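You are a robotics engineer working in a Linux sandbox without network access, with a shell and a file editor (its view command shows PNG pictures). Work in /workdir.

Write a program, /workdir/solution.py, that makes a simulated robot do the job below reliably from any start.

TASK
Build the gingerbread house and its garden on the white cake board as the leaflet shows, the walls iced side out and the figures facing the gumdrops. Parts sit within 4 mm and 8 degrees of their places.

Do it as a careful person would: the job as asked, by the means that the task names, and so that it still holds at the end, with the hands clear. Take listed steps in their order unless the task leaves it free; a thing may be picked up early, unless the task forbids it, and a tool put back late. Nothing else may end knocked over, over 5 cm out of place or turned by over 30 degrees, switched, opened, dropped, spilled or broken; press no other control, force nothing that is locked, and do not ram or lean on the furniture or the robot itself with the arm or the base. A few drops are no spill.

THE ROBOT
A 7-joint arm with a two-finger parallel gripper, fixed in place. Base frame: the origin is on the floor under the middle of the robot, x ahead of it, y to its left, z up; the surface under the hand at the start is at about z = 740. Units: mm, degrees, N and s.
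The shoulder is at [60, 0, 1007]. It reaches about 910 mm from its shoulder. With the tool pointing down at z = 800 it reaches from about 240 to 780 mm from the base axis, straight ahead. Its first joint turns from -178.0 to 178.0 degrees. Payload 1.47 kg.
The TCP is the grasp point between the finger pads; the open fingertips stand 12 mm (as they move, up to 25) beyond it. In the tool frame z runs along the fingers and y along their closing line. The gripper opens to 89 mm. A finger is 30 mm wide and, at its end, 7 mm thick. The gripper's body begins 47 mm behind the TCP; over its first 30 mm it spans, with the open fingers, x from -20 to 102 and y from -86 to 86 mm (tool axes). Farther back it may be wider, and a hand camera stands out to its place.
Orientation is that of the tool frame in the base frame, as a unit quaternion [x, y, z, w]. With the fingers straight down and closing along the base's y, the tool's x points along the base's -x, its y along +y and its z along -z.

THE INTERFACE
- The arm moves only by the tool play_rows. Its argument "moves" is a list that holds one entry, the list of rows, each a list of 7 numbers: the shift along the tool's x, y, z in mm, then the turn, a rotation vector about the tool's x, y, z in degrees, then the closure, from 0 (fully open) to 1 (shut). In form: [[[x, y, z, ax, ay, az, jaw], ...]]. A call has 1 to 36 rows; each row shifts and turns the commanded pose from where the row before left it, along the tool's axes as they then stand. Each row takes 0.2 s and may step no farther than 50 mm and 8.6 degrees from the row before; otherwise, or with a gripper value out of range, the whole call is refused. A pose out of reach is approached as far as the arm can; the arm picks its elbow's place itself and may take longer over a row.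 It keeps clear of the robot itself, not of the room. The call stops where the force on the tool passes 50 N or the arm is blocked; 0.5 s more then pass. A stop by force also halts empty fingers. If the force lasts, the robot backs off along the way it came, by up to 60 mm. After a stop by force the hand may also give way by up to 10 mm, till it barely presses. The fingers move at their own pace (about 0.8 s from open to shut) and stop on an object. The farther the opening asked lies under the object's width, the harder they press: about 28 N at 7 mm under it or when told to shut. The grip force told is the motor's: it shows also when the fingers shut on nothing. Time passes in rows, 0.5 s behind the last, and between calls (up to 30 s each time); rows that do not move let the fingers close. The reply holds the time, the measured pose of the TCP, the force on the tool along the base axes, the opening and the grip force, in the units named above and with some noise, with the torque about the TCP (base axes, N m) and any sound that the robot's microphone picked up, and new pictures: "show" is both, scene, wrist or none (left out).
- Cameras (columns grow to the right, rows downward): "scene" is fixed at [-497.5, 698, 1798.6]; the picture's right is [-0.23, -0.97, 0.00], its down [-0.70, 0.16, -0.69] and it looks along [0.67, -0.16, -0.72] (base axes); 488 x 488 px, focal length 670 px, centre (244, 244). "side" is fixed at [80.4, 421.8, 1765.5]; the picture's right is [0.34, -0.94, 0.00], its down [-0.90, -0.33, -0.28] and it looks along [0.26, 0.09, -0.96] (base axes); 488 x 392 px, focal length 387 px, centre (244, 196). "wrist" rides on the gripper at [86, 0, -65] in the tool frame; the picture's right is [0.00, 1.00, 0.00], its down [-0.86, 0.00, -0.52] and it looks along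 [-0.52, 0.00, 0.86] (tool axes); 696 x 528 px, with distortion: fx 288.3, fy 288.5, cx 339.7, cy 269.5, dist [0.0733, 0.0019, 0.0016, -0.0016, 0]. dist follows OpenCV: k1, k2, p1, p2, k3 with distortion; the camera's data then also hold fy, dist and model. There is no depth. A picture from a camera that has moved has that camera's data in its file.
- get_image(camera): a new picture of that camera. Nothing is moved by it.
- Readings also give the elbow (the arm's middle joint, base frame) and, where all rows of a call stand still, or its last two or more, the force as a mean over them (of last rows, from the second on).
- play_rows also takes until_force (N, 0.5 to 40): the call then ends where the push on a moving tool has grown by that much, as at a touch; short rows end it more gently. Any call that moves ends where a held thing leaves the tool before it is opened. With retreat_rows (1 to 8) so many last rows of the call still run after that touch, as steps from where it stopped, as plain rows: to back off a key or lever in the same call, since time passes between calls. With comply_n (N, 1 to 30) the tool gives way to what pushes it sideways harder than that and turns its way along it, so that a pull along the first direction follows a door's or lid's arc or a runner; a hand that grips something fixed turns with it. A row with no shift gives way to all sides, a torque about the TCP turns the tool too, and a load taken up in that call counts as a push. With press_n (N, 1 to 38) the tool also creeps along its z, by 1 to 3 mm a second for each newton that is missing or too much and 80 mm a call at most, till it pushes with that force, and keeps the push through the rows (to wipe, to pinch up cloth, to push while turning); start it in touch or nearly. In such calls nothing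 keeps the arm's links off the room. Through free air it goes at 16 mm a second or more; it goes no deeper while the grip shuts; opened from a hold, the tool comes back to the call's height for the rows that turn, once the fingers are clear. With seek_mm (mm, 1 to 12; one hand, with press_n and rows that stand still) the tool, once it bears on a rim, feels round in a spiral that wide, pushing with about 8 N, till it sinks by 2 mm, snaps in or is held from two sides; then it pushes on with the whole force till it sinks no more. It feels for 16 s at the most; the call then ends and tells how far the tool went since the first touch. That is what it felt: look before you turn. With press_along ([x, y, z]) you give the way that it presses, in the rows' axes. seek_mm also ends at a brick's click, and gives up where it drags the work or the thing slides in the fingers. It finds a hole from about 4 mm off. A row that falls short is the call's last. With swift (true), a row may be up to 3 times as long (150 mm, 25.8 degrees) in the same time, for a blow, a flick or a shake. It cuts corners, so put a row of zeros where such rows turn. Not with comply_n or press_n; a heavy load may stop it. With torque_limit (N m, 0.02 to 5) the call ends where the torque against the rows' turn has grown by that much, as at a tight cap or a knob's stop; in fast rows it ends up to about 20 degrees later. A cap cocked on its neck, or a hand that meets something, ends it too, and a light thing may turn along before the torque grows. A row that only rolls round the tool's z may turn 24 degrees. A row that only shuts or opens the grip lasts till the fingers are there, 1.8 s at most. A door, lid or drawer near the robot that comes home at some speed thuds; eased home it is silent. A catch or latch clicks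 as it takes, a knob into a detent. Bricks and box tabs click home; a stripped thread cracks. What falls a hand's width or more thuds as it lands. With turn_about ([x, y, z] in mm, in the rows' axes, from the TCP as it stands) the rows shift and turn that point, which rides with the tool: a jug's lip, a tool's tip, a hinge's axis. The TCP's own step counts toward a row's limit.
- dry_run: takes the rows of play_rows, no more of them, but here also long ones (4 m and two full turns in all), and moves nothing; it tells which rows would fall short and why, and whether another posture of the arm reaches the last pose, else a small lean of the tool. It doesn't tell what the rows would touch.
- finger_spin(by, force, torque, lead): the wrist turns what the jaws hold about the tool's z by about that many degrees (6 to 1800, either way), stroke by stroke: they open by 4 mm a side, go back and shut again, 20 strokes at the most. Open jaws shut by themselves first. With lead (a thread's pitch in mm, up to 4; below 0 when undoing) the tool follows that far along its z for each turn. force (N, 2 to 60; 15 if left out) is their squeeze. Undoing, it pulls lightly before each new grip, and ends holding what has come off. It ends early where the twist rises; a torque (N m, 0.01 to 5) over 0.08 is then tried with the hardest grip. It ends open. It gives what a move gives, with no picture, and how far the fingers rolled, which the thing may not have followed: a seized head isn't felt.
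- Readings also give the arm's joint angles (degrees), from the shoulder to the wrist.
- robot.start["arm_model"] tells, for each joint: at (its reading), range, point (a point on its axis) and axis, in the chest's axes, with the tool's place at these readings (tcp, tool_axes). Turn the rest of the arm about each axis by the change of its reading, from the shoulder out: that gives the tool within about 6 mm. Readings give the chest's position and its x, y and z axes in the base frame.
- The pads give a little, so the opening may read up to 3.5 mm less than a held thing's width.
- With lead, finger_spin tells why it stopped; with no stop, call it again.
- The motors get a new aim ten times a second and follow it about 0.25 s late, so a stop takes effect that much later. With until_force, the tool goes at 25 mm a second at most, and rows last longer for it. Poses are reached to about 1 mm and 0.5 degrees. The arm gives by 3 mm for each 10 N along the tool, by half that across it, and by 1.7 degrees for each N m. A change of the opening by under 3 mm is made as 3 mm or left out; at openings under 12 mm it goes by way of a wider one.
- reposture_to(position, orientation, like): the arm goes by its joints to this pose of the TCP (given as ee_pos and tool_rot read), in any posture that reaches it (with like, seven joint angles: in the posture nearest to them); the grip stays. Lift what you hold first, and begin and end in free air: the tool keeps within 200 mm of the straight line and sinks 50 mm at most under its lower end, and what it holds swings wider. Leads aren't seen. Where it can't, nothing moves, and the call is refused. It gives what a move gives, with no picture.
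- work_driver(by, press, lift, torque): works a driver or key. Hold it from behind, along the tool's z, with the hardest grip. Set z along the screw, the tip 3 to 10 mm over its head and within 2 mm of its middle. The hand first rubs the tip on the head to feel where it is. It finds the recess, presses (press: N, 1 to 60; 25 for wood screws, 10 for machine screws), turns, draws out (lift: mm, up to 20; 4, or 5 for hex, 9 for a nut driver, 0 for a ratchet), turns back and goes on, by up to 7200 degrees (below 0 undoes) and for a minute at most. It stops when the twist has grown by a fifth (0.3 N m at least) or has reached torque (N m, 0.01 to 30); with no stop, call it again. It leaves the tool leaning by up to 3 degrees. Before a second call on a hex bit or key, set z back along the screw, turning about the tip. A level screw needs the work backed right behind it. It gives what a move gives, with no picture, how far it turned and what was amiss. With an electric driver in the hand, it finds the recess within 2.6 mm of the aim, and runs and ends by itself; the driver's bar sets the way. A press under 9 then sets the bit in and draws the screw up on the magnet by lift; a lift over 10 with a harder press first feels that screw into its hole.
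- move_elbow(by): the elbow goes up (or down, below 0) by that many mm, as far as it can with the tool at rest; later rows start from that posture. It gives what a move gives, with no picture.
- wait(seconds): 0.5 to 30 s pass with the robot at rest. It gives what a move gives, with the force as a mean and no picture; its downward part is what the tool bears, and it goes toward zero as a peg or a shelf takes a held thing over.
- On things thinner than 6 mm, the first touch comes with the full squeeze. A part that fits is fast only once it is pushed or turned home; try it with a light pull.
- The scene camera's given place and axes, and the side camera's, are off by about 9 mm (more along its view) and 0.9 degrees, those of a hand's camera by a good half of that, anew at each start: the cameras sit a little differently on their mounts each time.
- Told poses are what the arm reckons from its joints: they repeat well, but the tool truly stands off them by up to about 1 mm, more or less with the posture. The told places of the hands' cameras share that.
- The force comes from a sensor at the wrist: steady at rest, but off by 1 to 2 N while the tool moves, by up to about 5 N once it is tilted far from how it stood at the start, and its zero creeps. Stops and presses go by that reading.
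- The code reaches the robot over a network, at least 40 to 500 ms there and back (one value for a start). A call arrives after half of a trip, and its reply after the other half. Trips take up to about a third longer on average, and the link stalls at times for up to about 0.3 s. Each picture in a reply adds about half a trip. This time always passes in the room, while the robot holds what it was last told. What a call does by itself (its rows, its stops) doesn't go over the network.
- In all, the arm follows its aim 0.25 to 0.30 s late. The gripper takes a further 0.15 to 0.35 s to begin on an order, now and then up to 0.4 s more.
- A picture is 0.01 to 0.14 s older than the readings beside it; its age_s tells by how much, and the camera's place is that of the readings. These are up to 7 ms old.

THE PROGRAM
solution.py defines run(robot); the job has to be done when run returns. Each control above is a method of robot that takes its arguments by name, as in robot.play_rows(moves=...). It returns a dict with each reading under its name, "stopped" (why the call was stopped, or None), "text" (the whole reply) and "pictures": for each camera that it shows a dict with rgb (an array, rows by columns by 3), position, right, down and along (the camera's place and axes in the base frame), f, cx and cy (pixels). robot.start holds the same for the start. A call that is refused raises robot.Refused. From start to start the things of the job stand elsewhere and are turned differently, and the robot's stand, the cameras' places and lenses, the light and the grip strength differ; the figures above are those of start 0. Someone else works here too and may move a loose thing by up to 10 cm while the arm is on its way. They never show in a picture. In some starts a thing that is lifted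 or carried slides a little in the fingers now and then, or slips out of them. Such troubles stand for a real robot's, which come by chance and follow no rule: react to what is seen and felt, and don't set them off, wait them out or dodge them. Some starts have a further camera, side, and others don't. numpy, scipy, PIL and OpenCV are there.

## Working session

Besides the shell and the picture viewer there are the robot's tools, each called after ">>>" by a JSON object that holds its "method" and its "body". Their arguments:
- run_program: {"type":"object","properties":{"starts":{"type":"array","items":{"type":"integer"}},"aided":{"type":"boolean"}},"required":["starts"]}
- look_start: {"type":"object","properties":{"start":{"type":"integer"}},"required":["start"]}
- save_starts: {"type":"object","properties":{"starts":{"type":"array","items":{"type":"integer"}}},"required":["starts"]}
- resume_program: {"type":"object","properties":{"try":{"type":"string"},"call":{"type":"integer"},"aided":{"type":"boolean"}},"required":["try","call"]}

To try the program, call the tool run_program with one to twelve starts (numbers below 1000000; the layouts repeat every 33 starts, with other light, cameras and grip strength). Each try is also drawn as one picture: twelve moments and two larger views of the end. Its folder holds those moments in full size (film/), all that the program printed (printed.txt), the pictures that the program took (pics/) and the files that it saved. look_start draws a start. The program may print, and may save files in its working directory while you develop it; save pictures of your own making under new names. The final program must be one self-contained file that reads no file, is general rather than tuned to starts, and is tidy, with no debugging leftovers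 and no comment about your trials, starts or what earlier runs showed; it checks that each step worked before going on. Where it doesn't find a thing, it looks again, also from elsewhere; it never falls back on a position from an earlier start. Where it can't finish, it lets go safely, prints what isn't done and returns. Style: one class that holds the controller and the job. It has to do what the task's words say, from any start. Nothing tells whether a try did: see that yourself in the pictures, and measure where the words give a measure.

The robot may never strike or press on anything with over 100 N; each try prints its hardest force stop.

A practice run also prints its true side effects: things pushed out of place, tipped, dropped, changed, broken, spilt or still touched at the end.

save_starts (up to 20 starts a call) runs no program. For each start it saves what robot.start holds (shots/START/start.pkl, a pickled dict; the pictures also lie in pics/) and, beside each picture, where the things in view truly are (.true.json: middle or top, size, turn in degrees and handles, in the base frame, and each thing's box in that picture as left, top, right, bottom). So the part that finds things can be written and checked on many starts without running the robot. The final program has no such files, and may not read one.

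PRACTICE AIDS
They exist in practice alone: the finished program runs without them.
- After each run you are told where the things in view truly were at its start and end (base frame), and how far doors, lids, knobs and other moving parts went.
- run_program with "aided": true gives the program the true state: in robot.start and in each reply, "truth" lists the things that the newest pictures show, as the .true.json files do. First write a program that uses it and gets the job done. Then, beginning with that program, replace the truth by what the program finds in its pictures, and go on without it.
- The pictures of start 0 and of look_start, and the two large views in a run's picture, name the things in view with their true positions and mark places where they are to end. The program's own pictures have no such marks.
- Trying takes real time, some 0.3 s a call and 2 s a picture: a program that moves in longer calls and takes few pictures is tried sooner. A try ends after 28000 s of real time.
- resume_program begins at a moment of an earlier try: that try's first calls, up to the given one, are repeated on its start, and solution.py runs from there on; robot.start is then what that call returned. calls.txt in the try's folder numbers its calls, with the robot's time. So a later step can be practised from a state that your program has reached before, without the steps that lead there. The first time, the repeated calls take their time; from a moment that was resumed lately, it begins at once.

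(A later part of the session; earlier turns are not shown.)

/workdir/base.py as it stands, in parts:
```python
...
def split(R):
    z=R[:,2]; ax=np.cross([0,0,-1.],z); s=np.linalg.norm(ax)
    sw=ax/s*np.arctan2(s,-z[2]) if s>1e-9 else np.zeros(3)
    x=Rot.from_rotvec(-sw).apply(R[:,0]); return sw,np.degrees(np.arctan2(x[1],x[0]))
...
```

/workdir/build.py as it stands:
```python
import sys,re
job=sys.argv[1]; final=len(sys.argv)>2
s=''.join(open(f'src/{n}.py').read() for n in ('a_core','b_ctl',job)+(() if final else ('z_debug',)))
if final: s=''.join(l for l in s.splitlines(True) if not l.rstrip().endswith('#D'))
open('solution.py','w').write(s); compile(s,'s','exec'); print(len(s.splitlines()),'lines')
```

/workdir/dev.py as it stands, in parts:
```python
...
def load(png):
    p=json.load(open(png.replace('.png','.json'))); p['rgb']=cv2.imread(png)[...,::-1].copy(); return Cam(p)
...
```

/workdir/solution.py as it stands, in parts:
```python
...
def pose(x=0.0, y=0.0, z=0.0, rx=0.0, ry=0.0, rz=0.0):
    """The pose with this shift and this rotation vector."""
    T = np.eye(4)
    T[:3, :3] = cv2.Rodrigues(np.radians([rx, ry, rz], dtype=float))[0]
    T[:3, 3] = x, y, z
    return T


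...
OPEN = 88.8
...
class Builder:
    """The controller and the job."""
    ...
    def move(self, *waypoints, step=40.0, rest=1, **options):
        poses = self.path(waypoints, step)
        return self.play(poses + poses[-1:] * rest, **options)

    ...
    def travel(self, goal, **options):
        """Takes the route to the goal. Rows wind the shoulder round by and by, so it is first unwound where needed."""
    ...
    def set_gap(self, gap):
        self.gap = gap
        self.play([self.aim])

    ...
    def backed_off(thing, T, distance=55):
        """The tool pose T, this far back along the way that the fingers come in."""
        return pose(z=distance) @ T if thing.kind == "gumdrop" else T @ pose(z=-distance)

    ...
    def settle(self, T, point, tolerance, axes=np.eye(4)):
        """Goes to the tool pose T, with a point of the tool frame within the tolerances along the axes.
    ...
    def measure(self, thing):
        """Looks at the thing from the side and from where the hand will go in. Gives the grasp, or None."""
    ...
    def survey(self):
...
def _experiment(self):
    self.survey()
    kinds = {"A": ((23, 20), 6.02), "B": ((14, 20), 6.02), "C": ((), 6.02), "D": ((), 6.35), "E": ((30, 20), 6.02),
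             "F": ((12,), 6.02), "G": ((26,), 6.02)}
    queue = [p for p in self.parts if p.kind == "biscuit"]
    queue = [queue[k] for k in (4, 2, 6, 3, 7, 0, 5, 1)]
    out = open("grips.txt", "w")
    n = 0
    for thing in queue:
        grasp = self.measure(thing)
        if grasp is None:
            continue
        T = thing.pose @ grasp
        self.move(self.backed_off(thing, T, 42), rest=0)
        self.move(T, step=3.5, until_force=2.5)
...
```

```bash
cd /workdir; cat t31.py; python t31.py 023 2>&1 | cut -c1-220 | head -100
```

```text
"""grip force sequences per biscuit hold"""
import pickle,sys,glob,numpy as np
lows=[]; n=0
for run in sorted(glob.glob('runs/02[0-9]*/dump.pkl')):
    d=pickle.load(open(run,'rb')).get('trail',[])
    seq=[]
    for k,e in enumerate(d):
        c,t,T,j,f,g,gap=e[:7]
        if gap<9.2 and g>0.15: seq.append((c,g,gap,e[7]))
        elif seq:
            F=np.array([s[1] for s in seq]); n+=1
            if len(seq)>2 and (F.min()<1.65 or F.max()>5.5) or F.max()>5.5: print(run[5:-9],seq[0][0],seq[-1][3],' '.join(f"{s[1]}/{s[2]}" for s in seq))
            seq=[]
print(n)
022_start19 387 None 6.9/7.9 6.9/7.9
022_start51 22 door gable 2.2/7.1 1.6/7.1 2.4/7.1 2.0/7.1 1.2/6.8 1.7/6.8 2.3/6.8 1.8/6.8 2.2/6.8 2.1/7.1
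023_start36 246 left tree 22.2/6.8 23.0/6.8 22.6/6.8 22.9/6.8 22.6/6.8 23.0/6.8 22.4/6.8 22.8/6.8 22.9/6.8 23.4/6.8 23.1/6.8 22.4/6.8 22.5/6.8 22.3/6.8 22.7/6.8 22.6/6.8 22.4/6.8 22.5/6.8 23.0/6.8 22.9/6.8
023_start39 30 door gable 2.3/7.2 2.3/6.7 1.7/6.7 2.7/6.7 2.0/6.7 2.0/6.7 2.1/6.7 1.5/7.2 21.1/6.1
023_start41 269 left tree 2.2/7.3 1.7/7.3 1.2/7.3 1.8/7.3 1.8/6.8 1.5/6.8 2.0/6.8 1.4/7.3 1.9/7.3 1.8/6.8 1.6/6.8 1.7/6.8 2.4/6.8 1.6/7.3 2.2/7.3
023_start42 24 door gable 2.5/7.1 2.7/6.8 2.4/6.8 1.4/6.8 2.0/6.8 2.5/6.8 2.5/6.8 1.9/6.8 2.2/7.1
023_start42 235 left tree 2.2/7.1 1.8/7.1 1.7/6.8 1.3/6.8 1.6/6.8 1.7/6.8 1.5/6.8 7.5/8.5
023_start45 363 left tree 2.3/6.7 2.2/6.7 2.7/7.1 1.5/6.7 1.9/6.7 2.6/6.7 2.7/7.1 2.1/7.1
647
```

```bash
cd /workdir; python - <<'E'
import pickle,numpy as np
for s in (36,39,42,46):
    d=pickle.load(open(f'runs/024_start{s}/dump.pkl','rb'))['trail']
    print(s,' '.join(f"{e[6]}:{e[5]}" for e in d[18:60]))
    # each new biscuit
    prev=None
    for k,e in enumerate(d[:-20]):
        if e[6]<9 and (prev is None or np.linalg.norm(e[2][:2,3]-prev)>20):
            prev=e[2][:2,3]; print('   new',k,' '.join(f"{x[6]}:{x[5]}" for x in d[k-2:k+16]))
E
cat runs/024_start36/calls.txt | sed -n 20,40p | cut -c1-200
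```

```text
36 20.1:0.1 20.1:0.2 7.1:2.6 20.1:0.1 20.1:0.0 22.9:0.2 20.1:0.0 7.1:2.6 6.8:2.7 6.8:2.6 6.8:2.3 19.5:0.1 19.5:0.1 7.1:2.9 6.8:3.3 6.8:3.2 6.8:3.4 19.5:0.1 19.5:0.1 19.5:0.0 7.1:3.2 7.1:3.0 6.8:3.4 7.1:3.4 19.5:0.0 19.5:0.1 29.4:0.0 19.5:0.0 7.1:2.5 6.8:2.8 6.8:3.1 6.8:3.2 19.5:0.0 19.5:0.1 13.6:0.0 19.5:0.0 7.1:3.0 7.1:2.8 6.8:3.0 7.1:3.1 19.5:0.0 19.5:0.0
   new 20 20.1:0.1 20.1:0.2 7.1:2.6 20.1:0.1 20.1:0.0 22.9:0.2 20.1:0.0 7.1:2.6 6.8:2.7 6.8:2.6 6.8:2.3 19.5:0.1 19.5:0.1 7.1:2.9 6.8:3.3 6.8:3.2 6.8:3.4 19.5:0.1
   new 329 19.5:0.1 19.5:0.0 7.1:2.6 19.5:0.0 19.5:0.0 22.9:0.1 19.5:0.1 6.8:3.0 7.1:2.9 7.1:2.9 7.1:2.3 19.5:0.0 19.5:0.0 7.1:3.0 7.1:3.3 7.1:3.3 7.1:2.9 19.5:0.2
   new 642 19.5:0.1 19.5:0.1 7.1:2.9 19.5:0.0 19.5:0.0 22.9:0.1 19.5:0.0 7.1:2.8 7.1:3.3 7.1:3.2 7.1:3.8 19.5:0.0 19.5:0.0 7.1:3.7 7.1:3.1 7.1:3.2 7.1:3.2 19.5:0.1
39 20.0:0.2 20.0:0.0 20.0:0.1 20.0:0.0 20.0:0.1 7.2:1.9 20.0:0.1 20.0:0.2 22.9:0.1 20.0:0.1 7.2:3.2 7.2:2.7 6.7:3.3 6.7:3.3 20.0:0.1 20.0:0.0 6.7:3.2 6.7:3.6 6.7:2.7 7.2:2.9 19.7:0.0 19.7:0.1 6.7:3.2 6.7:3.3 6.7:3.3 7.2:2.9 19.7:0.1 19.7:0.0 29.6:0.1 19.7:0.0 6.7:2.7 7.2:3.3 7.2:3.3 7.2:3.4 19.7:0.0 19.7:0.0 13.6:0.1 19.7:0.1 6.7:3.6 7.2:3.2 6.7:3.4 7.2:3.7
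   new 23 20.0:0.0 20.0:0.1 7.2:1.9 20.0:0.1 20.0:0.2 22.9:0.1 20.0:0.1 7.2:3.2 7.2:2.7 6.7:3.3 6.7:3.3 20.0:0.1 20.0:0.0 6.7:3.2 6.7:3.6 6.7:2.7 7.2:2.9 19.7:0.0
   new 331 19.7:0.1 19.7:0.0 7.2:2.6 19.7:0.1 19.7:0.1 22.9:0.1 19.7:0.0 7.2:3.3 7.2:3.3 6.7:3.6 6.7:2.7 19.7:0.0 19.7:0.0 7.2:3.6 7.2:3.3 7.2:3.7 7.2:3.1 19.7:0.0
   new 642 19.7:0.1 19.7:0.0 7.2:3.7 19.7:0.0 19.7:0.0 22.9:0.1 19.7:0.1 7.2:3.4 7.2:3.3 6.7:2.9 7.2:3.1 19.7:0.1 19.7:0.1 6.7:3.2 7.2:3.4 7.2:3.0 7.2:3.3 19.7:0.1
42 20.4:0.0 7.1:0.6 20.1:0.1 20.1:0.1 23.1:0.0 20.1:0.0 7.1:2.4 7.1:2.3 7.1:2.5 6.8:2.2 20.1:0.0 20.1:0.1 7.1:2.9 7.1:3.1 7.1:3.0 6.8:3.1 20.1:0.0 20.1:0.0 7.1:3.0 7.1:3.2 7.1:3.0 7.1:3.2 20.1:0.1 20.1:0.0 29.9:0.0 20.1:0.0 7.1:2.4 6.8:3.1 6.8:3.2 6.8:2.5 19.7:0.1 19.7:0.0 13.6:0.2 19.7:0.2 6.8:3.2 7.1:3.2 6.8:3.3 6.8:2.6 19.7:0.0 19.7:0.1 11.6:0.1 6.8:2.7
   new 19 20.4:0.0 20.4:0.0 7.1:0.6 20.1:0.1 20.1:0.1 23.1:0.0 20.1:0.0 7.1:2.4 7.1:2.3 7.1:2.5 6.8:2.2 20.1:0.0 20.1:0.1 7.1:2.9 7.1:3.1 7.1:3.0 6.8:3.1 20.1:0.0
   new 333 19.7:0.0 19.7:0.1 7.1:3.0 19.7:0.1 19.7:0.2 22.8:0.1 19.7:0.1 7.1:2.9 6.8:3.0 6.8:3.4 7.1:2.8 19.7:0.0 19.7:0.1 7.1:3.2 7.1:3.4 7.1:3.1 6.8:3.3 19.7:0.1
   new 645 19.7:0.0 19.7:0.0 6.8:3.3 19.7:0.0 19.7:0.0 22.8:0.2 19.7:0.0 7.1:3.5 7.1:3.3 7.1:3.0 7.1:2.6 19.7:0.1 19.7:0.0 19.7:0.2 6.8:2.9 7.1:2.9 7.1:3.2 7.1:3.0
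46 20.0:0.1 7.1:2.6 20.0:0.1 20.0:0.1 22.8:0.0 20.0:0.1 7.1:2.7 7.1:2.7 6.9:2.5 7.1:3.1 20.0:0.1 20.0:0.0 6.9:3.2 7.1:2.9 6.9:2.5 6.9:3.8 19.6:0.1 19.6:0.1 7.1:2.9 7.1:3.0 6.9:3.8 7.1:3.4 19.6:0.0 20.0:0.1 29.7:0.0 19.6:0.0 7.1:3.2 6.9:3.5 6.9:2.9 6.9:2.9 19.6:0.0 20.0:0.1 14.0:0.1 20.0:0.0 7.1:3.2 7.1:3.2 6.9:2.9 6.9:2.6 19.6:0.0 20.0:0.0 12.0:0.0 7.1:2.5
   new 19 20.0:0.0 20.0:0.1 7.1:2.6 20.0:0.1 20.0:0.1 22.8:0.0 20.0:0.1 7.1:2.7 7.1:2.7 6.9:2.5 7.1:3.1 20.0:0.1 20.0:0.0 6.9:3.2 7.1:2.9 6.9:2.5 6.9:3.8 19.6:0.1
   new 330 19.6:0.1 19.6:0.0 7.1:2.9 19.6:0.2 19.6:0.0 22.8:0.0 19.6:0.0 7.1:3.2 7.1:2.9 6.9:3.5 6.9:3.0 19.6:0.0 19.6:0.0 6.9:2.8 6.9:2.9 6.9:3.6 6.9:3.3 19.6:0.0
   new 645 19.6:0.0 19.6:0.0 7.1:3.3 19.6:0.0 19.6:0.1 22.8:0.1 19.6:0.0 7.1:3.5 7.1:3.0 6.9:3.4 7.1:3.2 19.6:0.0 19.6:0.1 6.9:3.0 7.1:3.4 7.1:3.4 6.9:3.1 19.6:0.0
20 72.1 s play_rows
21 73.6 s play_rows
22 74.9 s play_rows
23 76.0 s play_rows
24 77.4 s play_rows
25 78.8 s play_rows
26 80.1 s play_rows
27 81.2 s play_rows
28 83.2 s play_rows
29 84.6 s play_rows
30 85.9 s play_rows
31 87.0 s play_rows
32 88.3 s play_rows
33 89.4 s play_rows
34 91.3 s play_rows
35 92.5 s play_rows
36 93.8 s play_rows
37 94.8 s play_rows
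38 96.0 s play_rows
39 97.2 s play_rows
40 98.3 s play_rows
```

```bash
cd /workdir; for d in runs/00[3-9]_start6 runs/01[0-3]_start*; do echo == $d; grep -i "ask\|grip\|gap" $d/printed.txt | head -40 | cut -c1-170; done 2>/dev/null | head -230
```

```text
== runs/003_start6
== runs/004_start6
go [ 551.14 -140.   1005.13] err [-0.84 -0.5  -0.13] [0.22 0.29 0.05] F [0.3, 0.2, 0.3] gap 88.8 0.0 q [-34.9, -10.0, 16.1, 130.3, 19.5, 35.3, 148.1] t 1.4 None
go [ 551.14 -140.   1005.13] err [0.76 0.1  0.67] [-0.14 -0.29  0.08] F [0.2, 0.1, 0.6] gap 88.8 0.1 q [-34.8, -10.1, 16.2, 130.6, 19.5, 34.5, 148.0] t 2.2 None
go [ 689.19 -270.    989.88] err [ 0.41 -0.4   0.02] [-0.06  0.18 -0.25] F [0.7, 0.2, 0.8] gap 88.8 0.1 q [-35.3, 25.2, 11.5, 89.4, 9.7, 41.8, 148.4] t 5.1 None
go [ 689.19 -270.    989.88] err [-0.59  0.4   0.12] [-0.05 -0.07  0.22] F [0.2, 0.2, 0.5] gap 88.8 0.1 q [-35.5, 24.9, 11.7, 89.9, 9.9, 41.6, 147.8] t 5.9 None
go [ 689.19 -140.    989.88] err [ 0.31 -0.8  -0.08] [ 0.14 -0.07 -0.08] F [0.2, 0.3, 0.6] gap 88.8 0.0 q [-24.0, 16.1, 11.0, 103.1, 5.9, 34.9, 162.0] t 9.1 None
go [ 689.19 -140.    989.88] err [-0.09  1.   -0.18] [ 0.14 -0.07 -0.08] F [0.3, 0.2, 0.6] gap 88.8 0.1 q [-23.9, 16.0, 11.0, 103.3, 5.8, 34.8, 162.2] t 10.7 None
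go [689.19 -10.   989.88] err [ 0.01 -2.6  -0.58] [-0.2   0.18 -0.16] F [0.2, 0.3, 0.7] gap 88.8 0.0 q [9.6, 12.9, -11.6, 107.6, 5.3, 33.0, 175.2] t 13.9 None
go [689.19 -10.   989.88] err [-0.49 -0.4   0.72] [-0.2   0.07 -0.16] F [0.1, 0.2, 0.7] gap 88.8 0.0 q [9.9, 12.7, -11.6, 107.7, 5.0, 33.0, 175.6] t 14.7 None
go [630.89 -10.   896.38] err [ 0.31  1.8  -0.18] [ 0.14 -0.18  0.39] F [0.2, 0.1, 0.7] gap 88.8 0.0 q [9.9, 10.8, -10.4, 127.6, 8.7, 14.7, 171.9] t 17.9 None
go [630.89 -10.   896.38] err [ 0.01  0.3  -0.08] [ 0.14 -0.18 -0.08] F [0.2, 0.2, 0.7] gap 88.8 0.0 q [10.1, 10.7, -10.7, 127.7, 8.4, 14.7, 172.6] t 18.7 None
go [ 630.89 -140.    896.38] err [-0.29  1.5  -0.28] [-0.22  0.07 -0.05] F [0.3, 0.2, 0.6] gap 88.8 0.0 q [-5.7, 13.7, -8.3, 122.2, 23.9, 19.4, 145.8] t 21.9 None
go [ 630.89 -140.    896.38] err [ 0.31  0.4  -0.28] [-0.22  0.18 -0.05] F [0.2, 0.2, 0.7] gap 88.8 0.0 q [-5.7, 13.9, -8.3, 122.0, 23.9, 19.5, 145.7] t 22.7 None
go [ 630.89 -270.    896.38] err [ 1.51  0.1  -0.68] [0.48 0.04 0.47] F [0.5, 0.3, 1.1] gap 88.8 0.1 q [-19.8, 22.3, -8.2, 108.3, 33.0, 29.4, 126.6] t 25.2 None
go [ 630.89 -270.    896.38] err [-1.19 -2.4  -0.48] [ 0.17  0.04 -0.2 ] F [0.2, 0.1, 0.8] gap 88.8 0.1 q [-19.6, 22.0, -8.6, 108.9, 32.9, 28.7, 127.1] t 26.8 None
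go [ 400    0 1050] err [-0.5  0.7 -1.9] [-0.34 -0.34 -0.34] F [-0.2, -0.1, 0.0] gap 88.8 0.1 q [-13.7, -28.2, 11.1, 129.6, 5.0, 77.8, 175.4] t 30.4 None
go [500.24  30.   899.99] err [-0.24  0.9  -0.29] [-0.16  0.47  0.28] F [-0.3, 0.3, -0.1] gap 88.8 0.1 q [-131.8, -38.6, 121.4, 94.0, 25.1, 97.7, 162.3] t 32.4 None
go [500.24  30.   899.99] err [-0.34 -0.1  -0.09] [ 0.2  -0.04  0.3 ] F [-0.3, 0.0, 0.0] gap 88.8 0.1 q [-131.5, -38.2, 121.0, 94.6, 25.3, 97.1, 162.0] t 33.2 None
go [500.24  30.   829.99] err [ 0.06 -0.3  -0.49] [ 0.19 -0.04 -0.17] F [-0.8, 0.2, -0.2] gap 88.8 0.0 q [-133.3, -44.0, 124.6, 98.4, 29.8, 89.4, 160.3] t 35.6 None
go [500.24  30.   829.99] err [ 0.16 -0.4  -0.09] [ 0.19 -0.15 -0.17] F [-0.6, -0.1, -0.2] gap 88.8 0.1 q [-133.2, -43.9, 124.6, 98.5, 29.8, 89.3, 160.4] t 36.4 None
go [ 400   30 1050] err [0. 2. 0.] [-0.46  0.    0.11] F [0.3, 0.3, 0.5] gap 88.8 0.0 q [-63.3, -47.3, 47.2, 126.5, 32.1, 89.7, 152.7] t 39.5 None
go [ 500.24 -270.    899.99] err [ 0.16 -0.2   0.31] [0.25 0.43 0.05] F [-0.4, 0.1, -0.2] gap 88.8 0.0 q [-169.9, -50.9, 123.0, 75.6, 19.8, 97.6, 134.4] t 41.8 None
go [ 500.24 -270.    899.99] err [0.26 0.2  0.01] [-0.22 -0.04  0.06] F [-0.6, -0.1, -0.1] gap 88.8 0.1 q [-169.1, -50.5, 122.7, 76.5, 19.8, 96.7, 134.7] t 42.6 None
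go [ 400   30 1050] err [-1.   0.6 -0.1] [ 0.   -0.11 -0.11] F [-0.1, 0.0, 0.4] gap 88.8 0.1 q [-62.5, -46.6, 46.5, 126.9, 31.8, 89.2, 153.1] t 46.3 None
go [490.24 320.   979.99] err [ -8.04 -27.3    6.41] [-0.05 -3.23  0.25] F [-0.2, 0.1, 0.0] gap 88.8 0.1 q [-114.2, -78.0, 66.8, 65.7, 85.5, 143.7, 175.2] t 48.5 None
go [490.24 320.   979.99] err [ -8.74 -26.1    5.71] [ 0.14 -3.23  0.08] F [-0.5, -0.3, -0.1] gap 88.8 0.0 q [-114.6, -79.4, 64.8, 66.0, 87.7, 145.0, 175.3] t 49.4 None
go [336. 320. 935.] err [-0.6 -0.7  0.7] [-0.11  0.    0.11] F [-0.3, -0.2, 0.3] gap 88.8 0.1 q [-66.9, -103.4, 54.6, 122.0, 82.6, 126.9, 172.8] t 52.2 None
go [336. 320. 935.] err [ 0.6 -0.2 -0.3] [-0.11  0.11  0.11] F [-0.1, 0.0, 0.2] gap 88.8 0.0 q [-66.0, -101.9, 55.8, 121.8, 81.8, 125.2, 173.1] t 53.0 None
finger_gap: 88.8
grip_force: 0.0
== runs/005_start6
finger_gap: 88.8
grip_force: 0.0
go [  66.6 -413.  1096.5] err [0. 0. 0.] [0. 0. 0.] F [-0.3, -0.1, 0.0] gap 88.8 0.1 q [-43.2, -30.2, -23.9, 128.4, -45.3, 73.1, -7.2] t 10.2 None
finger_gap: 88.8
grip_force: 0.0
go [  66.2 -412.6 1096.6] err [0. 0. 0.] [0. 0. 0.] F [-0.1, -0.1, 0.2] gap 88.8 0.1 q [-107.5, -31.3, 25.3, 131.5, -15.8, 57.7, 59.8] t 26.1 None
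finger_gap: 88.8
grip_force: 0.0
go [  66.4 -412.8 1097.1] err [0. 0. 0.] [0. 0. 0.] F [-0.1, 0.1, 0.1] gap 88.8 0.1 q [-35.0, -32.2, -29.4, 127.9, -48.8, 76.4, -94.6] t 43.5 None
== runs/006_start6
go [ 450    0 1000] err [-0.2 -0.6  0.7] [-0.07  0.09  0.1 ] F [-0.3, 0.2, 0.3] gap 88.8 0.0 q [-20.9, -17.4, 18.7, 128.2, 5.9, 68.6, 94.7] t 2.8 None
go [450   0 900] err [ 0.6  0.5 -0.3] [ 0.    0.   -0.16] F [0.3, -0.1, 0.7] gap 88.8 0.1 q [-19.5, -10.6, 19.1, 139.5, 4.5, 50.6, 86.7] t 4.0 None
== runs/007_start6
go cmd [ 450.    0. 1050.] err [-0.3 -0.2  0. ] [0.01 0.16 0.1 ] F [-0.3, 0.2, 0.3] M [-0.01, -0.03, 0.01] gap 88.8 0.0 q [-21. -18.  18. 121.   6.  77.  95.] t 2.8 
go cmd [450.  -19.2 913.3] err [ 0.2 -0.3 -0.3] [-0.16 -0.    0.16] F [0.1, -0.1, 0.2] M [0.02, 0.01, 0.01] gap 88.8 0.0 q [-20. -12.  17. 138.   4.  53.  84.] t 4.8 
go cmd [450.    56.55 831.87] err [ 0.   -0.35 -0.27] [ 0.14 -0.17 -0.05] F [0.1, 0.1, 0.2] M [-0.01, 0.02, 0.0] gap 88.8 0.1 q [-16.   4.  33. 138. -30.  49. 129.] t 6.7
go cmd [436.21  18.43 862.  ] err [-0.01 -0.23  0.3 ] [ 0.04 -0.11 -0.23] F [0.0, 0.0, 0.1] M [0.01, -0.01, 0.0] gap 88.8 0.1 q [-21.  -9.  23. 145.   5.  44. 139.] t 9.5
go cmd [447.44  30.   863.49] err [-0.84 -0.4  -0.29] [ 0.13  0.09 -0.1 ] F [0.1, 0.0, 0.5] M [0.0, 0.02, 0.0] gap 88.8 0.0 q [ -2. -13.   7. 153.   2.  29.   4.] t 14.6 
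go cmd [410.67  30.   826.11] err [-0.17 -0.4  -0.31] [ 0.14  0.04 -0.08] F [0.1, 0.1, 0.6] M [-0.02, 0.06, -0.01] gap 88.8 0.0 q [-10. -13.  18. 176.   0. -14.   8.] t 1
go cmd [ 450.   30. 1050.] err [-1.3 -0.6 -0.1] [0.11 0.04 0.03] F [0.3, 0.5, 0.8] M [-0.08, 0.09, -0.03] gap 88.8 0.0 q [ -0. -41.   5. 150.   2.  40.   4.] t 18.4 
go cmd [450.    44.81 910.41] err [-0.8  -0.31 -0.21] [-0.21 -0.08 -0.01] F [0.0, -0.2, 0.3] M [0.01, -0.01, 0.01] gap 88.8 0.1 q [ 25. -12. -23. 139.   8.  52. -92.] t 2
go cmd [440.19  38.23 853.45] err [-1.19 -0.43  0.05] [-0.11  0.04 -0.13] F [0.0, 0.0, 0.2] M [0.01, 0.0, 0.01] gap 88.8 0.0 q [  29.   -7.  -23.  145.   -4.   42. -131.]
go cmd [476.04   8.15 819.31] err [-0.74 -0.05 -0.31] [ 0.02 -0.06  0.14] F [-0.4, -0.2, 0.2] M [0.03, -0.06, -0.03] gap 88.8 0.1 q [  19.   20.  -27.  118.   24.   68. -
go cmd [ 450.   30. 1050.] err [-1.1 -0.6 -0.1] [-0.07 -0.15 -0.08] F [-0.6, 0.1, 0.1] M [0.01, -0.11, -0.02] gap 88.8 0.1 q [  21.   -0.  -26.  103.   14.   98. -146.] t
go cmd [441.42 390.17 897.97] err [-0.82 -0.57 -0.57] [ 0.17 -0.05 -0.04] F [0.3, 0.1, 0.5] M [0.0, 0.06, -0.01] gap 88.8 0.1 q [ 53.  19.  -1. 106. -22.  58. -75.] t 31.
go cmd [474.58 364.36 890.35] err [-0.78 -0.86 -0.55] [ 0.09 -0.07  0.23] F [0.0, -0.1, 0.2] M [0.02, -0.01, 0.0] gap 88.8 0.1 q [ 44.  20.  -3. 105.   1.  56. -60.] t 34
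go cmd [571.65 362.   886.73] err [-2.55 -2.1  -0.63] [ 0.05 -0.46  0.22] F [-0.3, -0.1, 0.0] M [0.03, -0.06, -0.01] gap 88.8 0.0 q [ 26.  70.  25.  21. -10. 110.  37.] t
go cmd [500.   349.2  917.45] err [ 61.    11.2  -26.35] [13.6  17.46 75.36] F [0.0, -0.1, 0.0] M [0.01, -0.01, -0.01] gap 88.8 0.0 q [ 32.  81.  22.  -3. -11. 119.  49.]
go cmd [ 450.  300. 1050.] err [ 132.1   43.1 -128.7] [13.6  17.46 75.36] F [-0.4, 0.1, -0.4] M [0.0, -0.06, 0.01] gap 88.8 0.1 q [ 24.  65.  22.  25.  -8. 109.  49.] t 4
go cmd [461.68 212.12 858.8 ] err [139.62 131.28 -94.9 ] [12.56 14.46 79.59] F [-2.1, -0.7, 3.9] M [-0.02, -0.07, -0.02] gap 89.1 0.1 q [17. 77. 20. 31.  7. 93. 77.] t 43
go cmd [344.12 306.68 858.8 ] err [-0.12 -1.28 -1.6 ] [ 0.13 -0.2   0.1 ] F [1.4, 0.2, 1.5] M [0.06, 0.03, -0.06] gap 88.8 0.1 q [ -61.   28.  104.  149.  -61.   32. -128
go cmd [364.39 320.   916.26] err [-1.09 -1.7  -2.46] [-0.01 -0.25  0.11] F [0.5, 0.0, 0.4] M [0.0, 0.06, 0.0] gap 88.8 0.0 q [-83.   9. 134. 135. -22.  46.  65.] t 60.3 
go cmd [ 450.    0. 1050.] err [-1.3 -1.8 -2.6] [ 0.16 -0.32 -0.  ] F [0.1, -0.1, 0.2] M [0.02, 0.0, -0.01] gap 88.8 0.0 q [-121.   29.  133.  121.  -21.   80.  109.] t 6
go cmd [ 442.   -185.08  818.34] err [-0.1  -0.92 -2.84] [ 0.09 -0.12 -0.14] F [0.3, 0.1, 0.5] M [0.03, 0.04, -0.02] gap 88.8 0.0 q [-130.  -12.  111.  144.  -32.   27.  
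go cmd [ 442.   -201.58  826.04] err [ 0.   -1.32 -2.84] [ 0.25 -0.4   0.08] F [0.3, 0.2, 0.5] M [0.01, 0.05, -0.03] gap 88.8 0.1 q [-148.   -6.  126.  142.  -36.   29.  
go cmd [ 430.16 -234.11  826.04] err [ 0.44 -1.09 -2.54] [ 0.13 -0.27  0.06] F [0.2, -0.2, 0.4] M [0.01, 0.04, 0.02] gap 88.8 0.0 q [-158.  -23.  113.  131.   57.   58.  
go cmd [ 369.   -212.46  828.31] err [-0.1  -1.24 -2.91] [ 0.03 -0.48  0.06] F [0.2, 0.0, 0.4] M [0.02, 0.02, -0.01] gap 88.8 0.1 q [-148.   14.  116.  151.  -45.   35.  
go cmd [ 340.   -309.81  820.34] err [ 0.3  -1.19 -3.14] [-0.   -0.46  0.18] F [0.3, -0.1, 0.3] M [0.04, 0.04, -0.02] gap 88.8 0.1 q [-148.   -1.  102.  150.  -51.   19. 
go cmd [ 308.07 -320.    811.34] err [ 0.63 -1.1  -2.94] [0.09 0.02 0.13] F [0.1, 0.1, 0.5] M [-0.03, 0.05, -0.01] gap 88.8 0.0 q [-147.   20.   85.  152.   -3.   17.  -6
go cmd [ 340.   -330.19  820.34] err [ 0.4  -1.81 -3.24] [ 0.24 -0.25  0.03] F [-0.4, -0.2, 0.4] M [0.0, -0.06, -0.02] gap 88.8 0.0 q [-94.  26.  41. 116.  -3.  64.  38.]
go cmd [ 450. -200. 1000.] err [-1.3 -1.5 -2.5] [ 0.   -0.18  0.05] F [-0.1, -0.4, 0.5] M [0.04, -0.02, -0.01] gap 88.8 0.0 q [-89.   6.  53. 108.  15.  83.  51.] t 98.1 
go cmd [ 525.   -145.14  806.18] err [ 0.   -1.26 -1.48] [ 0.28 -0.28  0.19] F [-0.2, -0.1, 0.4] M [-0.01, -0.04, -0.01] gap 88.8 0.2 q [-85.  50.  68. 114. -31.  56. -93
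go cmd [ 519.22 -110.15  813.31] err [-0.62 -1.05 -1.61] [ 0.2  -0.    0.08] F [0.2, -0.1, 0.7] M [0.02, 0.05, -0.01] gap 88.8 0.1 q [ -85.   32.   73.  134.  -64.   40. 
== runs/008_start6
go cmd [ 450.  200. 1000.] err [0.5 0.1 0.4] [-0.24  0.24 -0.16] F [0.2, 0.2, 0.0] M [-0.02, 0.02, -0.01] gap 30.0 0.0 q [-11.  -8.  36. 119.   5.  68. 113.] t 3.0 
go cmd [475. 362. 900.] err [1.4 0.3 0.5] [-0.16  0.16 -0.16] F [-0.1, 0.2, 0.2] M [-0.02, -0.03, 0.0] gap 30.0 0.1 q [  7.  24.  40. 103. -18.  60. 143.] t 4.6 
go cmd [475. 362. 857.] err [ 0.8 -0.3  0.6] [-0.08  0.08 -0.16] F [0.2, 0.2, 0.2] M [-0.01, 0.02, 0.01] gap 30.0 0.1 q [  7.  28.  39. 106. -21.  54. 145.] t 5.9 
grip cmd [475. 362. 857.] err [0.  0.2 0.3] [-0.08  0.08 -0.16] F [0.0, -0.1, 0.2] M [0.01, 0.0, 0.01] gap 6.0 25.1 q [  7.  28.  39. 106. -21.  54. 146.] t 7.3 
go cmd [475. 362. 880.] err [ 0.4 -0.2  0.9] [-0.08  0.08 -0.16] F [0.0, 0.1, 0.0] M [0.0, -0.01, 0.01] gap 6.0 25.0 q [  6.  26.  40. 104. -19.  57. 144.] t 8.6 
go cmd [475. 362. 990.] err [-0.2 -0.8  0.2] [-0.16  0.16 -0.16] F [0.1, 0.0, -0.6] M [0.02, 0.0, 0.0] gap 6.0 24.6 q [  6.  19.  41.  94. -13.  72. 140.] t 9.8 
go cmd [450.  30. 990.] err [0.9 0.4 0.4] [-0.08  0.24 -0.16] F [-0.1, 0.2, 0.1] M [-0.01, -0.01, 0.0] gap 6.0 25.0 q [-20. -17.  22. 129.   7.  67.  89.] t 12.8 
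go cmd [450.  30. 873.] err [ 0.1 -0.3  1.2] [-0.08  0.08 -0.16] F [0.0, -0.2, 0.2] M [0.03, -0.01, 0.01] gap 6.0 25.0 q [-20.  -8.  24. 141.   4.  46.  91.] t 15.2 
go cmd [450.  30. 855.] err [0.1 0.4 0.6] [-0.08  0.24 -0.16] F [0.1, 0.1, 0.2] M [-0.01, 0.01, 0.0] gap 6.0 25.7 q [-20.  -5.  25. 142.   3.  43.  92.] t 18.4 
go cmd [450.  30. 873.] err [ 0.5 -0.4  0.8] [-0.08  0.08 -0.16] F [0.1, 0.1, -0.1] M [-0.02, 0.01, 0.0] gap 6.0 25.7 q [-20.  -8.  24. 141.   4.  46.  91.] t 19.9 
go cmd [451.5  30.  873. ] err [ 0.4 -0.4  0.5] [-0.08  0.24 -0.16] F [-0.1, 0.0, 0.0] M [0.01, -0.02, -0.01] gap 6.0 25.3 q [-20.  -7.  24. 141.   4.  46.  91.] t 21.1 
go cmd [451.5  30.  855. ] err [ 0.5 -0.6  0.8] [-0.08  0.24 -0.16] F [0.1, 0.0, 0.1] M [0.0, 0.01, 0.0] gap 6.0 25.2 q [-20.  -5.  24. 142.   3.  43.  92.] t 24.1 
go cmd [451.5  30.  873. ] err [ 0.4 -0.2  1. ] [-0.08  0.08 -0.16] F [-0.1, 0.0, 0.2] M [0.0, -0.03, 0.0] gap 6.0 25.2 q [-20.  -7.  24. 141.   4.  46.  91.] t 25.6 
go cmd [450.   31.5 873. ] err [ 0.4 -0.3  0.8] [-0.08  0.24 -0.16] F [-0.1, -0.2, 0.2] M [0.03, -0.02, 0.0] gap 6.0 24.9 q [-20.  -8.  24. 141.   4.  46.  92.] t 26.8 
go cmd [450.   31.5 855. ] err [ 0.7 -0.1  1.3] [-0.08  0.24 -0.16] F [-0.2, 0.1, 0.2] M [-0.01, -0.04, 0.0] gap 6.0 24.5 q [-20.  -5.  24. 142.   3.  43.  92.] t 29.8 
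go cmd [450.   31.5 873. ] err [ 0.4 -0.5  1.1] [-0.08  0.08 -0.16] F [0.0, -0.1, 0.2] M [0.02, 0.0, 0.0] gap 6.0 24.8 q [-20.  -8.  24. 141.   4.  46.  92.] t 31.2 
go cmd [448.8  28.8 873. ] err [ 0.7 -0.4  0.7] [-0.08  0.08 -0.05] F [-0.1, 0.0, 0.3] M [0.01, -0.01, 0.0] gap 6.0 25.2 q [-20.  -8.  24. 141.   4.  46.  90.] t 32.4 
go cmd [448.8  28.8 855. ] err [ 1.  -0.6  0.8] [-0.08  0.24 -0.05] F [-0.1, 0.2, 0.4] M [-0.02, -0.03, 0.0] gap 6.0 25.0 q [-20.  -5.  24. 142.   3.  43.  91.] t 35.4 
go cmd [448.8  28.8 873. ] err [ 0.7 -0.4  1.3] [-0.08  0.08 -0.05] F [-0.1, -0.1, 0.0] M [0.01, -0.03, 0.0] gap 6.0 25.0 q [-19.  -8.  24. 141.   4.  46.  90.] t 36.8 
go cmd [451.5  30.  873. ] err [ 0.2 -0.6  1.1] [-0.08  0.08  0.16] F [-0.1, 0.0, 0.2] M [0.0, -0.02, 0.0] gap 6.0 25.3 q [-20.  -7.  24. 141.   4.  46.  91.] t 38.0 
go cmd [451.5  30.  855. ] err [ 0.3 -0.7  0.6] [-0.08  0.08  0.16] F [-0.1, 0.0, 0.2] M [-0.01, -0.02, 0.0] gap 6.0 25.1 q [-20.  -5.  24. 142.   3.  43.  92.] t 41.0 
go cmd [451.5  30.  873. ] err [ 0.6 -0.1  0.9] [-0.08  0.08  0.16] F [-0.2, 0.0, 0.0] M [0.0, -0.03, 0.0] gap 6.0 25.4 q [-19.  -7.  24. 141.   4.  46.  91.] t 42.4 
go cmd [450.   31.5 873. ] err [ 0.9 -0.1  1. ] [-0.08  0.08  0.16] F [0.0, -0.1, 0.2] M [0.01, -0.01, -0.01] gap 6.0 25.4 q [-19.  -8.  24. 141.   4.  46.  91.] t 43.6 
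go cmd [450.   31.5 855. ] err [ 0.5 -0.6  1.5] [-0.08  0.08  0.16] F [0.0, 0.0, 0.4] M [0.0, 0.01, 0.0] gap 6.0 25.4 q [-19.  -5.  24. 142.   3.  43.  92.] t 46.6 
go cmd [450.   31.5 873. ] err [ 0.2 -0.1  0.8] [-0.08  0.08  0.16] F [-0.1, 0.1, 0.1] M [-0.02, -0.03, 0.01] gap 6.0 24.7 q [-19.  -8.  24. 141.   4.  46.  91.] t 48.1 
go cmd [448.8  28.8 873. ] err [0.6 0.  0.7] [-0.08  0.08  0.11] F [-0.1, 0.0, 0.1] M [0.01, -0.04, 0.0] gap 6.0 25.1 q [-19.  -8.  23. 141.   4.  46.  90.] t 49.3 
go cmd [448.8  28.8 855. ] err [ 0.9 -0.4  0.8] [-0.08  0.08  0.11] F [-0.1, -0.1, 0.3] M [0.03, -0.03, -0.01] gap 6.0 25.3 q [-19.  -5.  23. 142.   3.  43.  91.] t 52.4 
go cmd [448.8  28.8 873. ] err [ 0.2 -0.6  0.4] [-0.08  0.08  0.11] F [0.0, -0.2, 0.0] M [0.04, -0.01, 0.0] gap 6.0 24.7 q [-19.  -8.  23. 142.   4.  46.  90.] t 53.8 
== runs/009_start6
== runs/010_start1
== runs/010_start6
== runs/011_start6
== runs/012_start6
== runs/013_start6
grip 1 2.5
final cmd [450.6  30.8 866.5] err [0. 0. 0.] [0. 0. 0.] F [0.0, -0.2, 0.1] M [0.04, 0.01, 0.0] gap 7.2 2.6 q [-18.  -7.  23. 142.   4.  44.  92.] t 145.5 stopped in row 3
     ["stopped in row 3: the force on the tool changed by as much as was asked; the commanded pose now lies on the row's line, as far along as the tool got"]
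grip 0 2.5
final cmd [484.9 133.1 819.8] err [0. 0. 0.] [0. 0. 0.] F [0.1, -0.1, 0.6] M [0.03, 0.02, 0.0] gap 6.9 2.5 q [-18.  11.  36. 133. -10.  39. -65.] t 285.6 stopped in row 1
     ["stopped in row 13: the force on the tool changed by as much as was asked; the commanded pose now lies on the row's line, as far along as the tool got"]
grip 0 10.6
final cmd [547.3 -79.4 809.1] err [0. 0. 0.] [0. 0. 0.] F [0.4, -0.3, 0.4] M [0.05, 0.04, 0.0] gap 12.0 10.2 q [-37.  20.  28. 122. -14.  40.  91.] t 422.9 stopped in row
     ["stopped in row 4: the force on the tool changed by as much as was asked; the commanded pose now lies on the row's line, as far along as the tool got"]
```

```bash
cd /workdir; for d in runs/009_start6 runs/010_start6 runs/010_start1 runs/011_start6 runs/012_start6; do echo == $d; wc -l $d/printed.txt; head -c 2600 $d/printed.txt; echo; done 2>/dev/null
```

```text
== runs/009_start6
7 runs/009_start6/printed.txt
back 0.5:7.2/1.6/1.4 1:7.2/2.5/2.3 1.5:6.9/22.2/22.6 2:7.2/6.3/5.9 2.5:6.9/21.7/22.0 3:6.9/22.5/22.1 3.5:6.9/23.2/23.4 4:6.9/23.8/23.5 4.5:6.9/23.5/23.5 5:6.9/22.8/23.0 6:6.0/24.7/25.2 crash
tree 0.5:7.2/2.4/2.2 1:7.2/2.3/3.2 1.5:6.9/21.3/21.8 2:6.9/6.1/6.4 2.5:6.9/22.2/22.2 3:6.9/23.4/22.9 3.5:6.9/22.0/22.1 4:6.9/23.7/23.5 4.5:6.9/23.7/23.8 5:6.9/24.3/23.5 6:8.4/25.7/26.3 crash
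wall 0.5:7.2/0.0/0.0 1:7.2/0.9/0.9 1.5:6.9/21.4/22.1 2:6.9/6.7/6.1 2.5:6.9/22.3/22.3 3:6.9/23.1/23.0 3.5:6.9/23.5/23.4 4:6.9/24.0/24.1 4.5:6.9/23.6/23.7 5:6.9/23.6/24.0 6:0.0/20.7/20.3 crash
man 0.5:6.9/2.6/2.1 1:6.9/3.1/2.7 1.5:6.9/21.7/21.8 2:6.9/6.2/6.2 2.5:6.9/21.9/21.8 3:6.9/22.8/22.9 3.5:6.9/21.7/22.4 4:6.9/24.0/23.8 4.5:6.9/23.7/23.8 5:6.9/24.1/23.7 6:6.9/25.7/26.1 crash
knob 1:21.6/2.0/1.5 2:21.6/4.7/4.8 3:21.6/7.4/8.0 4:21.6/12.8/12.8 5:21.6/14.7/15.3 6:21.6/20.2/16.5 crash
post 1:12.0/2.4/2.1 2:12.0/4.9/4.9 3:12.0/11.3/11.1 4:12.0/11.6/11.4 5:12.0/17.0/17.4 6:12.0/17.1/16.3 7:12.0/18.2/18.7 10:12.0/22.5/23.0
gum 1:18.3/1.0/0.9 2:18.3/5.0/5.1 3:18.3/7.3/7.5 4:18.3/9.7/9.7 5:18.3/14.9/15.2 6:18.3/15.4/15.6 7:18.3/20.9/21.2 10:18.3/22.1/21.9

== runs/010_start6
7 runs/010_start6/printed.txt
air 7:6.3/0.1/1.4s 6.5:6.3/0.0/1.4s 6:5.1/0.1/1.2s 5.8:6.9/0.1/1.2s 5.6:5.1/0.0/1.2s 5.5:4.8/0.0/1.2s 5.4:5.7/0.0/1.2s 5.2:5.1/0.1/1.2s 5:4.5/0.0/1.4s 4.8:4.8/0.0/1.2s 4.5:3.6/0.0/1.2s 4:3.6/0.0/1.4s 3:3.3/0.0/1.4s 2:2.7/0.1/1.4s
wall 6:7.2/2.8/1.2s 5.8:7.2/2.7/1.4s 5.6:6.9/21.5/1.2s 5.5:6.9/21.8/1.2s 5.4:6.9/21.8/1.6s 5.3:6.9/21.4/1.6s 5.2:6.9/6.0/1.4s 5.1:6.9/21.8/1.3s 5:6.9/5.8/1.4s 4.9:6.9/21.6/1.4s 4.8:6.9/5.9/1.2s 4.7:6.9/22.4/1.4s 4.6:6.9/23.1/1.5s 4.5:6.9/7.1/1.7s
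wall 5:6.9/4.1/1.2s 5:6.9/22.0/1.4s 5:6.9/6.1/1.4s 5.5:6.9/3.9/1.2s 5.5:6.9/3.6/1.2s 5.2:6.9/22.1/1.4s 5.2:6.9/20.9/1.2s 4.8:6.9/5.8/1.3s 4.8:6.9/22.3/1.7s
wall30 5:6.9/5.9/1.4s 5:6.9/22.5/1.6s 5.5:6.9/21.0/1.4s 5.5:6.9/22.1/1.2s 5.2:6.9/5.8/1.2s 4.8:6.9/22.2/1.6s 4.5:6.9/22.7/2.0s 4:6.9/22.8/1.2s
wall14 5:6.9/6.2/1.0s 5:6.9/22.4/1.4s 5.5:6.9/20.8/1.8s 5.5:6.9/21.6/1.4s 5.2:6.9/6.6/1.2s 4.8:6.9/21.9/1.2s 4.5:6.9/22.7/1.2s 4:6.9/22.9/1.2s
wallrows 5:6.9/22.7/2.9s 5.5:6.9/21.3/3.4s 5.2:6.9/4.4/3.1s 4.8:6.9/6.9/3.2s 4.5:6.9/22.4/2.5s 4:6.9/22.8/3.4s
wallstay 6.5:7.2/1.8/1.2s 3.4:6.9/13.3/2.3s 6.4:7.2/0.2/1.5s 3.2:6.9/13.7/1.7s

== runs/010_start1
7 runs/010_start1/printed.txt
air 7:7.2/0.1/1.7s 6.5:6.5/0.1/1.5s 6:5.1/0.0/1.5s 5.8:6.5/0.1/1.6s 5.6:4.8/0.1/1.5s 5.5:5.1/0.1/1.5s 5.4:4.8/0.0/1.7s 5.2:5.5/0.1/1.4s 5:4.8/0.0/1.5s 4.8:4.0/0.2/1.5s 4.5:4.0/0.0/1.7s 4:4.0/0.0/1.5s 3:3.6/0.0/1.6s 2:1.5/0.2/1.5s
wall 6:7.2/3.6/1.6s 5.8:7.2/3.2/1.7s 5.6:2.5/0.0/1.9s crash
wall 5:4.0/0.1/1.5s 5:6.1/0.0/1.5s 5:6.1/0.1/1.5s 5.5:5.5/0.0/1.5s 5.5:5.5/0.1/1.6s 5.2:5.1/0.0/1.6s 5.2:4.8/0.0/1.6s 4.8:5.5/0.0/1.5s 4.8:5.1/0.0/1.5s
wall30 5:4.4/0.0/1.4s 5:4.8/0.0/1.5s 5.5:5.5/0.0/1.5s 5.5:5.1/0.1/1.5s 5.2:4.8/0.1/1.5s 4.8:5.5/0.0/1.7s 4.5:3.6/0.1/1.7s 4:3.2/0.1/1.7s
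wall14 5:4.4/0.2/1.6s 5:4.8/0.0/1.5s 5.5:5.1/0.1/1.5s 5.5:4.8/0.1/1.5s 5.2:5.1/0.1/1.6s 4.8:4.8/0.0/1.7s 4.5:3.6/0.2/1.6s 4:3.2/0.1/1.7s
wallrows 5:5.5/0.1/3.3s 5.5:5.5/0.0/3.2s 5.2:4.4/0.0/3.3s 4.8:4.8/0.1/3.7s 4.5:4.4/0.0/3.5s 4:4.0/0.1/4.1s
wallstay 6.5:6.1/0.0/1.7s 3.4:3.6/0.0/1.7s 6.4:5.5/0.0/1.7s 3.2:2.5/0.1/1.6s

== runs/011_start6
9 runs/011_start6/printed.txt
[6.0] 1.5(7.2,1.4s) | 2.4 | 2.6 | 2.9 | 2.8 | 3.6 | 2.7 | 2.6 | 2.5 | 2.7 | 2.5 | 2.3 | 2.5 | 3.0 | 2.9 | 2.7
[6.3, 3.2] 3.3(6.9,1.2s)>13.7(6.9,1.6s) | 1.1>13.8 | 0.9>13.6 | 0.8>13.5 | 1.0>13.6 | 0.6>20.4 | 1.6>13.4 | 0.6>20.5 | 1.5>14.1 | 1.1>21.0
[6.3, 3.8] 1.8(6.9,1.2s)>20.9(6.9,1.2s) | 2.2>11.2 | 0.4>11.2 | 0.4>11.3 | 0.6>11.0 | 0.5>21.2 | 1.5>21.7 | 1.4>21.3 | 2.0>10.9 | 0.6>11.5
[6.3, 4.2] 0.6(7.2,1.2s)>9.4(6.9,1.4s) | 0.1>10.2 | 1.0>20.8 | 1.4>9.0 | 0.2>9.0 | 0.6>20.6 | 2.1>8.8 | 0.2>20.4 | 2.0>21.5 | 1.6>21.1
[6.3, 4.8] 2.0(6.9,1.2s)>6.7(6.9,1.2s) | 0.1>5.2 | 3.5>21.4 | 1.9>6.7 | 0.1>6.2 | 0.0>5.4 | 3.4>22.2 | 1.8>7.0 | 0.1>5.8 | 0.1>5.5
[6.6, 3.5] 0.1(7.2,1.8s)>18.1(6.9,1.5s) | 1.4>14.2 | 1.4>12.9 | 0.3>12.4 | 0.5>10.4 | 1.1>13.0 | 1.0>10.5 | 0.1>10.3 | 0.1>11.0 | 1.2>10.8
[7.0, 3.9] 0.1(6.9,1.4s)>20.6(6.9,1.2s) | 1.7>11.1 | 1.1>11.3 | 0.9>21.5 | 1.9>11.3 | 0.4>20.5 | 1.8>11.7 | 1.0>11.6 | 0.5>11.6 | 0.5>11.0
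[8.0, 4.8] 0.1(8.7,1.2s)>5.3(6.9,1.6s) | 0.0>22.1 | 0.1>22.1 | 0.0>5.6 | 0.0>4.9 | 0.0>21.7 | 0.0>5.8 | 0.0>4.8
[6.3, 3.2, 5.5] 3.6(6.9,1.4s)>22.2(6.9,1.2s)>1.9(7.2,1.3s) | 3.5>7.1>5.2 | 4.1>22.5>1.1 | 2.2>21.0>21.4 | 1.4>14.0>3.9 | 2.8>22.3>22.0

== runs/012_start6
19 runs/012_start6/printed.txt
yaw4 18.9@7.2>18.6 | 21.6@7.2>20.4 | 22.5@7.2>20.9 | 21.0@7.2>21.0 | 22.2@7.2>21.3 | 8.5@7.2>8.5 | 20.2@7.2>20.3 | 9.7@7.2>9.5 | 19.7@7.2>19.5 | 22.3@7.2>21.5
roll5 19.8@7.2>19.2 | 20.3@7.2>20.0 | 20.2@7.2>20.5 | 21.2@7.2>20.5 | 21.6@7.2>21.0 | 22.5@7.2>21.6 | 21.2@7.2>21.1 | 21.9@7.2>21.5 | 9.3@7.2>9.2 | 18.8@7.2>17.8
off2 22.6@6.9>22.2 | 22.9@6.9>22.6 | 23.3@6.9>23.0 | 22.7@6.9>22.6 | 22.4@6.9>23.0 | 22.2@6.9>22.5 | 22.5@6.9>22.9 | 22.6@6.9>22.3 | 22.3@6.9>22.7 | 22.7@6.9>22.9
ramp12 22.3 | 21.6 | 22.6 | 22.4 | 21.0 | 22.2 | 22.8 | 22.6
ramp30 22.6 | 22.2 | 20.7 | 22.0 | 21.6 | 22.2 | 21.7 | 23.3
5.9 22.1 | 22.2 | 21.6 | 21.5 | 21.4 | 22.2 | 22.4 | 21.5 | 21.3 | 22.0 | 21.2 | 21.5 | 21.5 | 21.3
5.8 21.9 | 21.3 | 21.7 | 21.6 | 21.6 | 21.2 | 20.8 | 21.6 | 21.4 | 21.4 | 21.3 | 21.4 | 21.7 | 21.5
5.7 21.4 | 21.4 | 22.1 | 21.1 | 20.4 | 22.3 | 21.5 | 21.5 | 21.4 | 21.7 | 21.4 | 21.6 | 21.7 | 21.3
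hold 1.1
weight [0.3, -0.37, 0.13]
push [417.3 256.  826.5] [0.2, -0.3, 0.2] [0.04, 0.01, 0.0] 1.5
push [417.3 255.9 825.8] [0.5, -0.2, 1.2] [0.08, 0.03, 0.01] 1.6
push [417.2 256.  824.9] [0.5, -0.2, 0.7] [0.07, 0.05, 0.0] 4.6
push [417.5 256.  824.8] [0.5, -0.8, 3.3] [0.06, 0.04, 0.0] 4.3
push [417.8 256.3 823.9] [0.1, -0.7, 4.0] [0.07, 0.05, 0.0] 4.2
push [417.4 256.3 823.6] [0.5, 0.3, 3.9] [0.09, 0.03, 0.0] 4.6
push [417.2 256.  822.4] [0.6, 0.3, 3.6] [0.09, 0.03, 0.0] 4.3
push [418.1 255.8 821.7] [0.4, -0.4, 3.6] [0.05, 0.03, 0.0] 4.3
push [417.6 255.9 820.3] [0.5, 0.4, 3.7] [0.09, 0.02, -0.01] 4.8
```

```bash
cd /workdir; cat > src/x_grip.py <<'E'


def _experiment(self):
    self.survey()
    rng = np.random.default_rng(int(abs(self.board.pose[0, 3]) * 1000))
    queue = [p for p in self.parts if p.kind == "biscuit"]
    queue = [queue[k] for k in (4, 2, 6, 3, 7, 5, 0, 1)]
    out = open("grips.txt", "w")
    post = self.parts[9]
    grasp = self.measure(post)
    P = post.pose @ grasp
    plans = []
    for thing in queue:
        grasp = self.measure(thing)
        if grasp is None:
            continue
        T = thing.pose @ grasp
        broken = False
        while not broken and self.reply["time"] < 1500:
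            if not plans:
                plans = [(a, b) for a in ("post", "post", "softpost", "post+shut", "post+air", "open", "shut") for b in (6.02, 6.35, 6.6)]
                rng.shuffle(plans)
            prelude, ask = plans.pop()
            row = []
            def rec(tag=""):
                row.append(f"{tag}{self.reply['grip_force']}/{self.reply['finger_gap']}" + ("!" if "crash" in self.reply["text"] else ""))
            try:
                if "post" in prelude:
                    self.gap = 23
                    self.travel(self.backed_off(post, P, 30), rest=0)
                    self.move(P, step=10)
                    self.set_gap(10.9 if "soft" in prelude else 9.7); rec("p")
                    self.move(self.aim, rest=5)
                    self.set_gap(23)
                    self.move(self.backed_off(post, P, 30), step=15, rest=0)
                self.gap = 20
                self.travel(self.backed_off(thing, T, 75 if prelude == "open" else 35), rest=0)
                for gap in {"shut": (0, 20), "open": (OPEN, 30, 20), "air": (6.35, 20, 6.35, 20)}.get(prelude.split("+")[-1], ()):
                    self.set_gap(gap); rec("a")
                self.move(T, step=8)
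                self.settle(T, (0, 0, 0), (1.2, 0.8, 1.2), T); rec("o")
                for k in range(3):
                    self.set_gap(ask); rec("G")
                    if self.reply["grip_force"] > 8 or any("!" in r for r in row):
                        break
                    if k == 0 and self.reply["grip_force"] > 0.9:
                        self.move(pose(z=3) @ T, step=2, rest=0); rec()
                        self.move(pose(z=-2.5) @ T, step=1.0, until_force=1.5, rest=0); rec()
                        if self.reply["grip_force"] > 8 or any("!" in r for r in row):
                            break
                    self.gap = 20
                    self.move(T, rest=3); rec("o")
            except (RuntimeError, self.robot.Refused) as e:
                row.append(str(e).replace(" ", "_"))
            print(thing.name.replace(" ", "_"), prelude, ask, *row, file=out, flush=True)
            self.set_gap(20)
            broken = any("!" in r for r in row)
            self.move(self.backed_off(thing, T, 35), step=15, rest=0)
        if self.reply["time"] > 1500:
            break
Builder.build = _experiment
E
python build.py c_job; cat src/x_grip.py >> solution.py; python -c "import solution"
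```

```text
1543 lines
```

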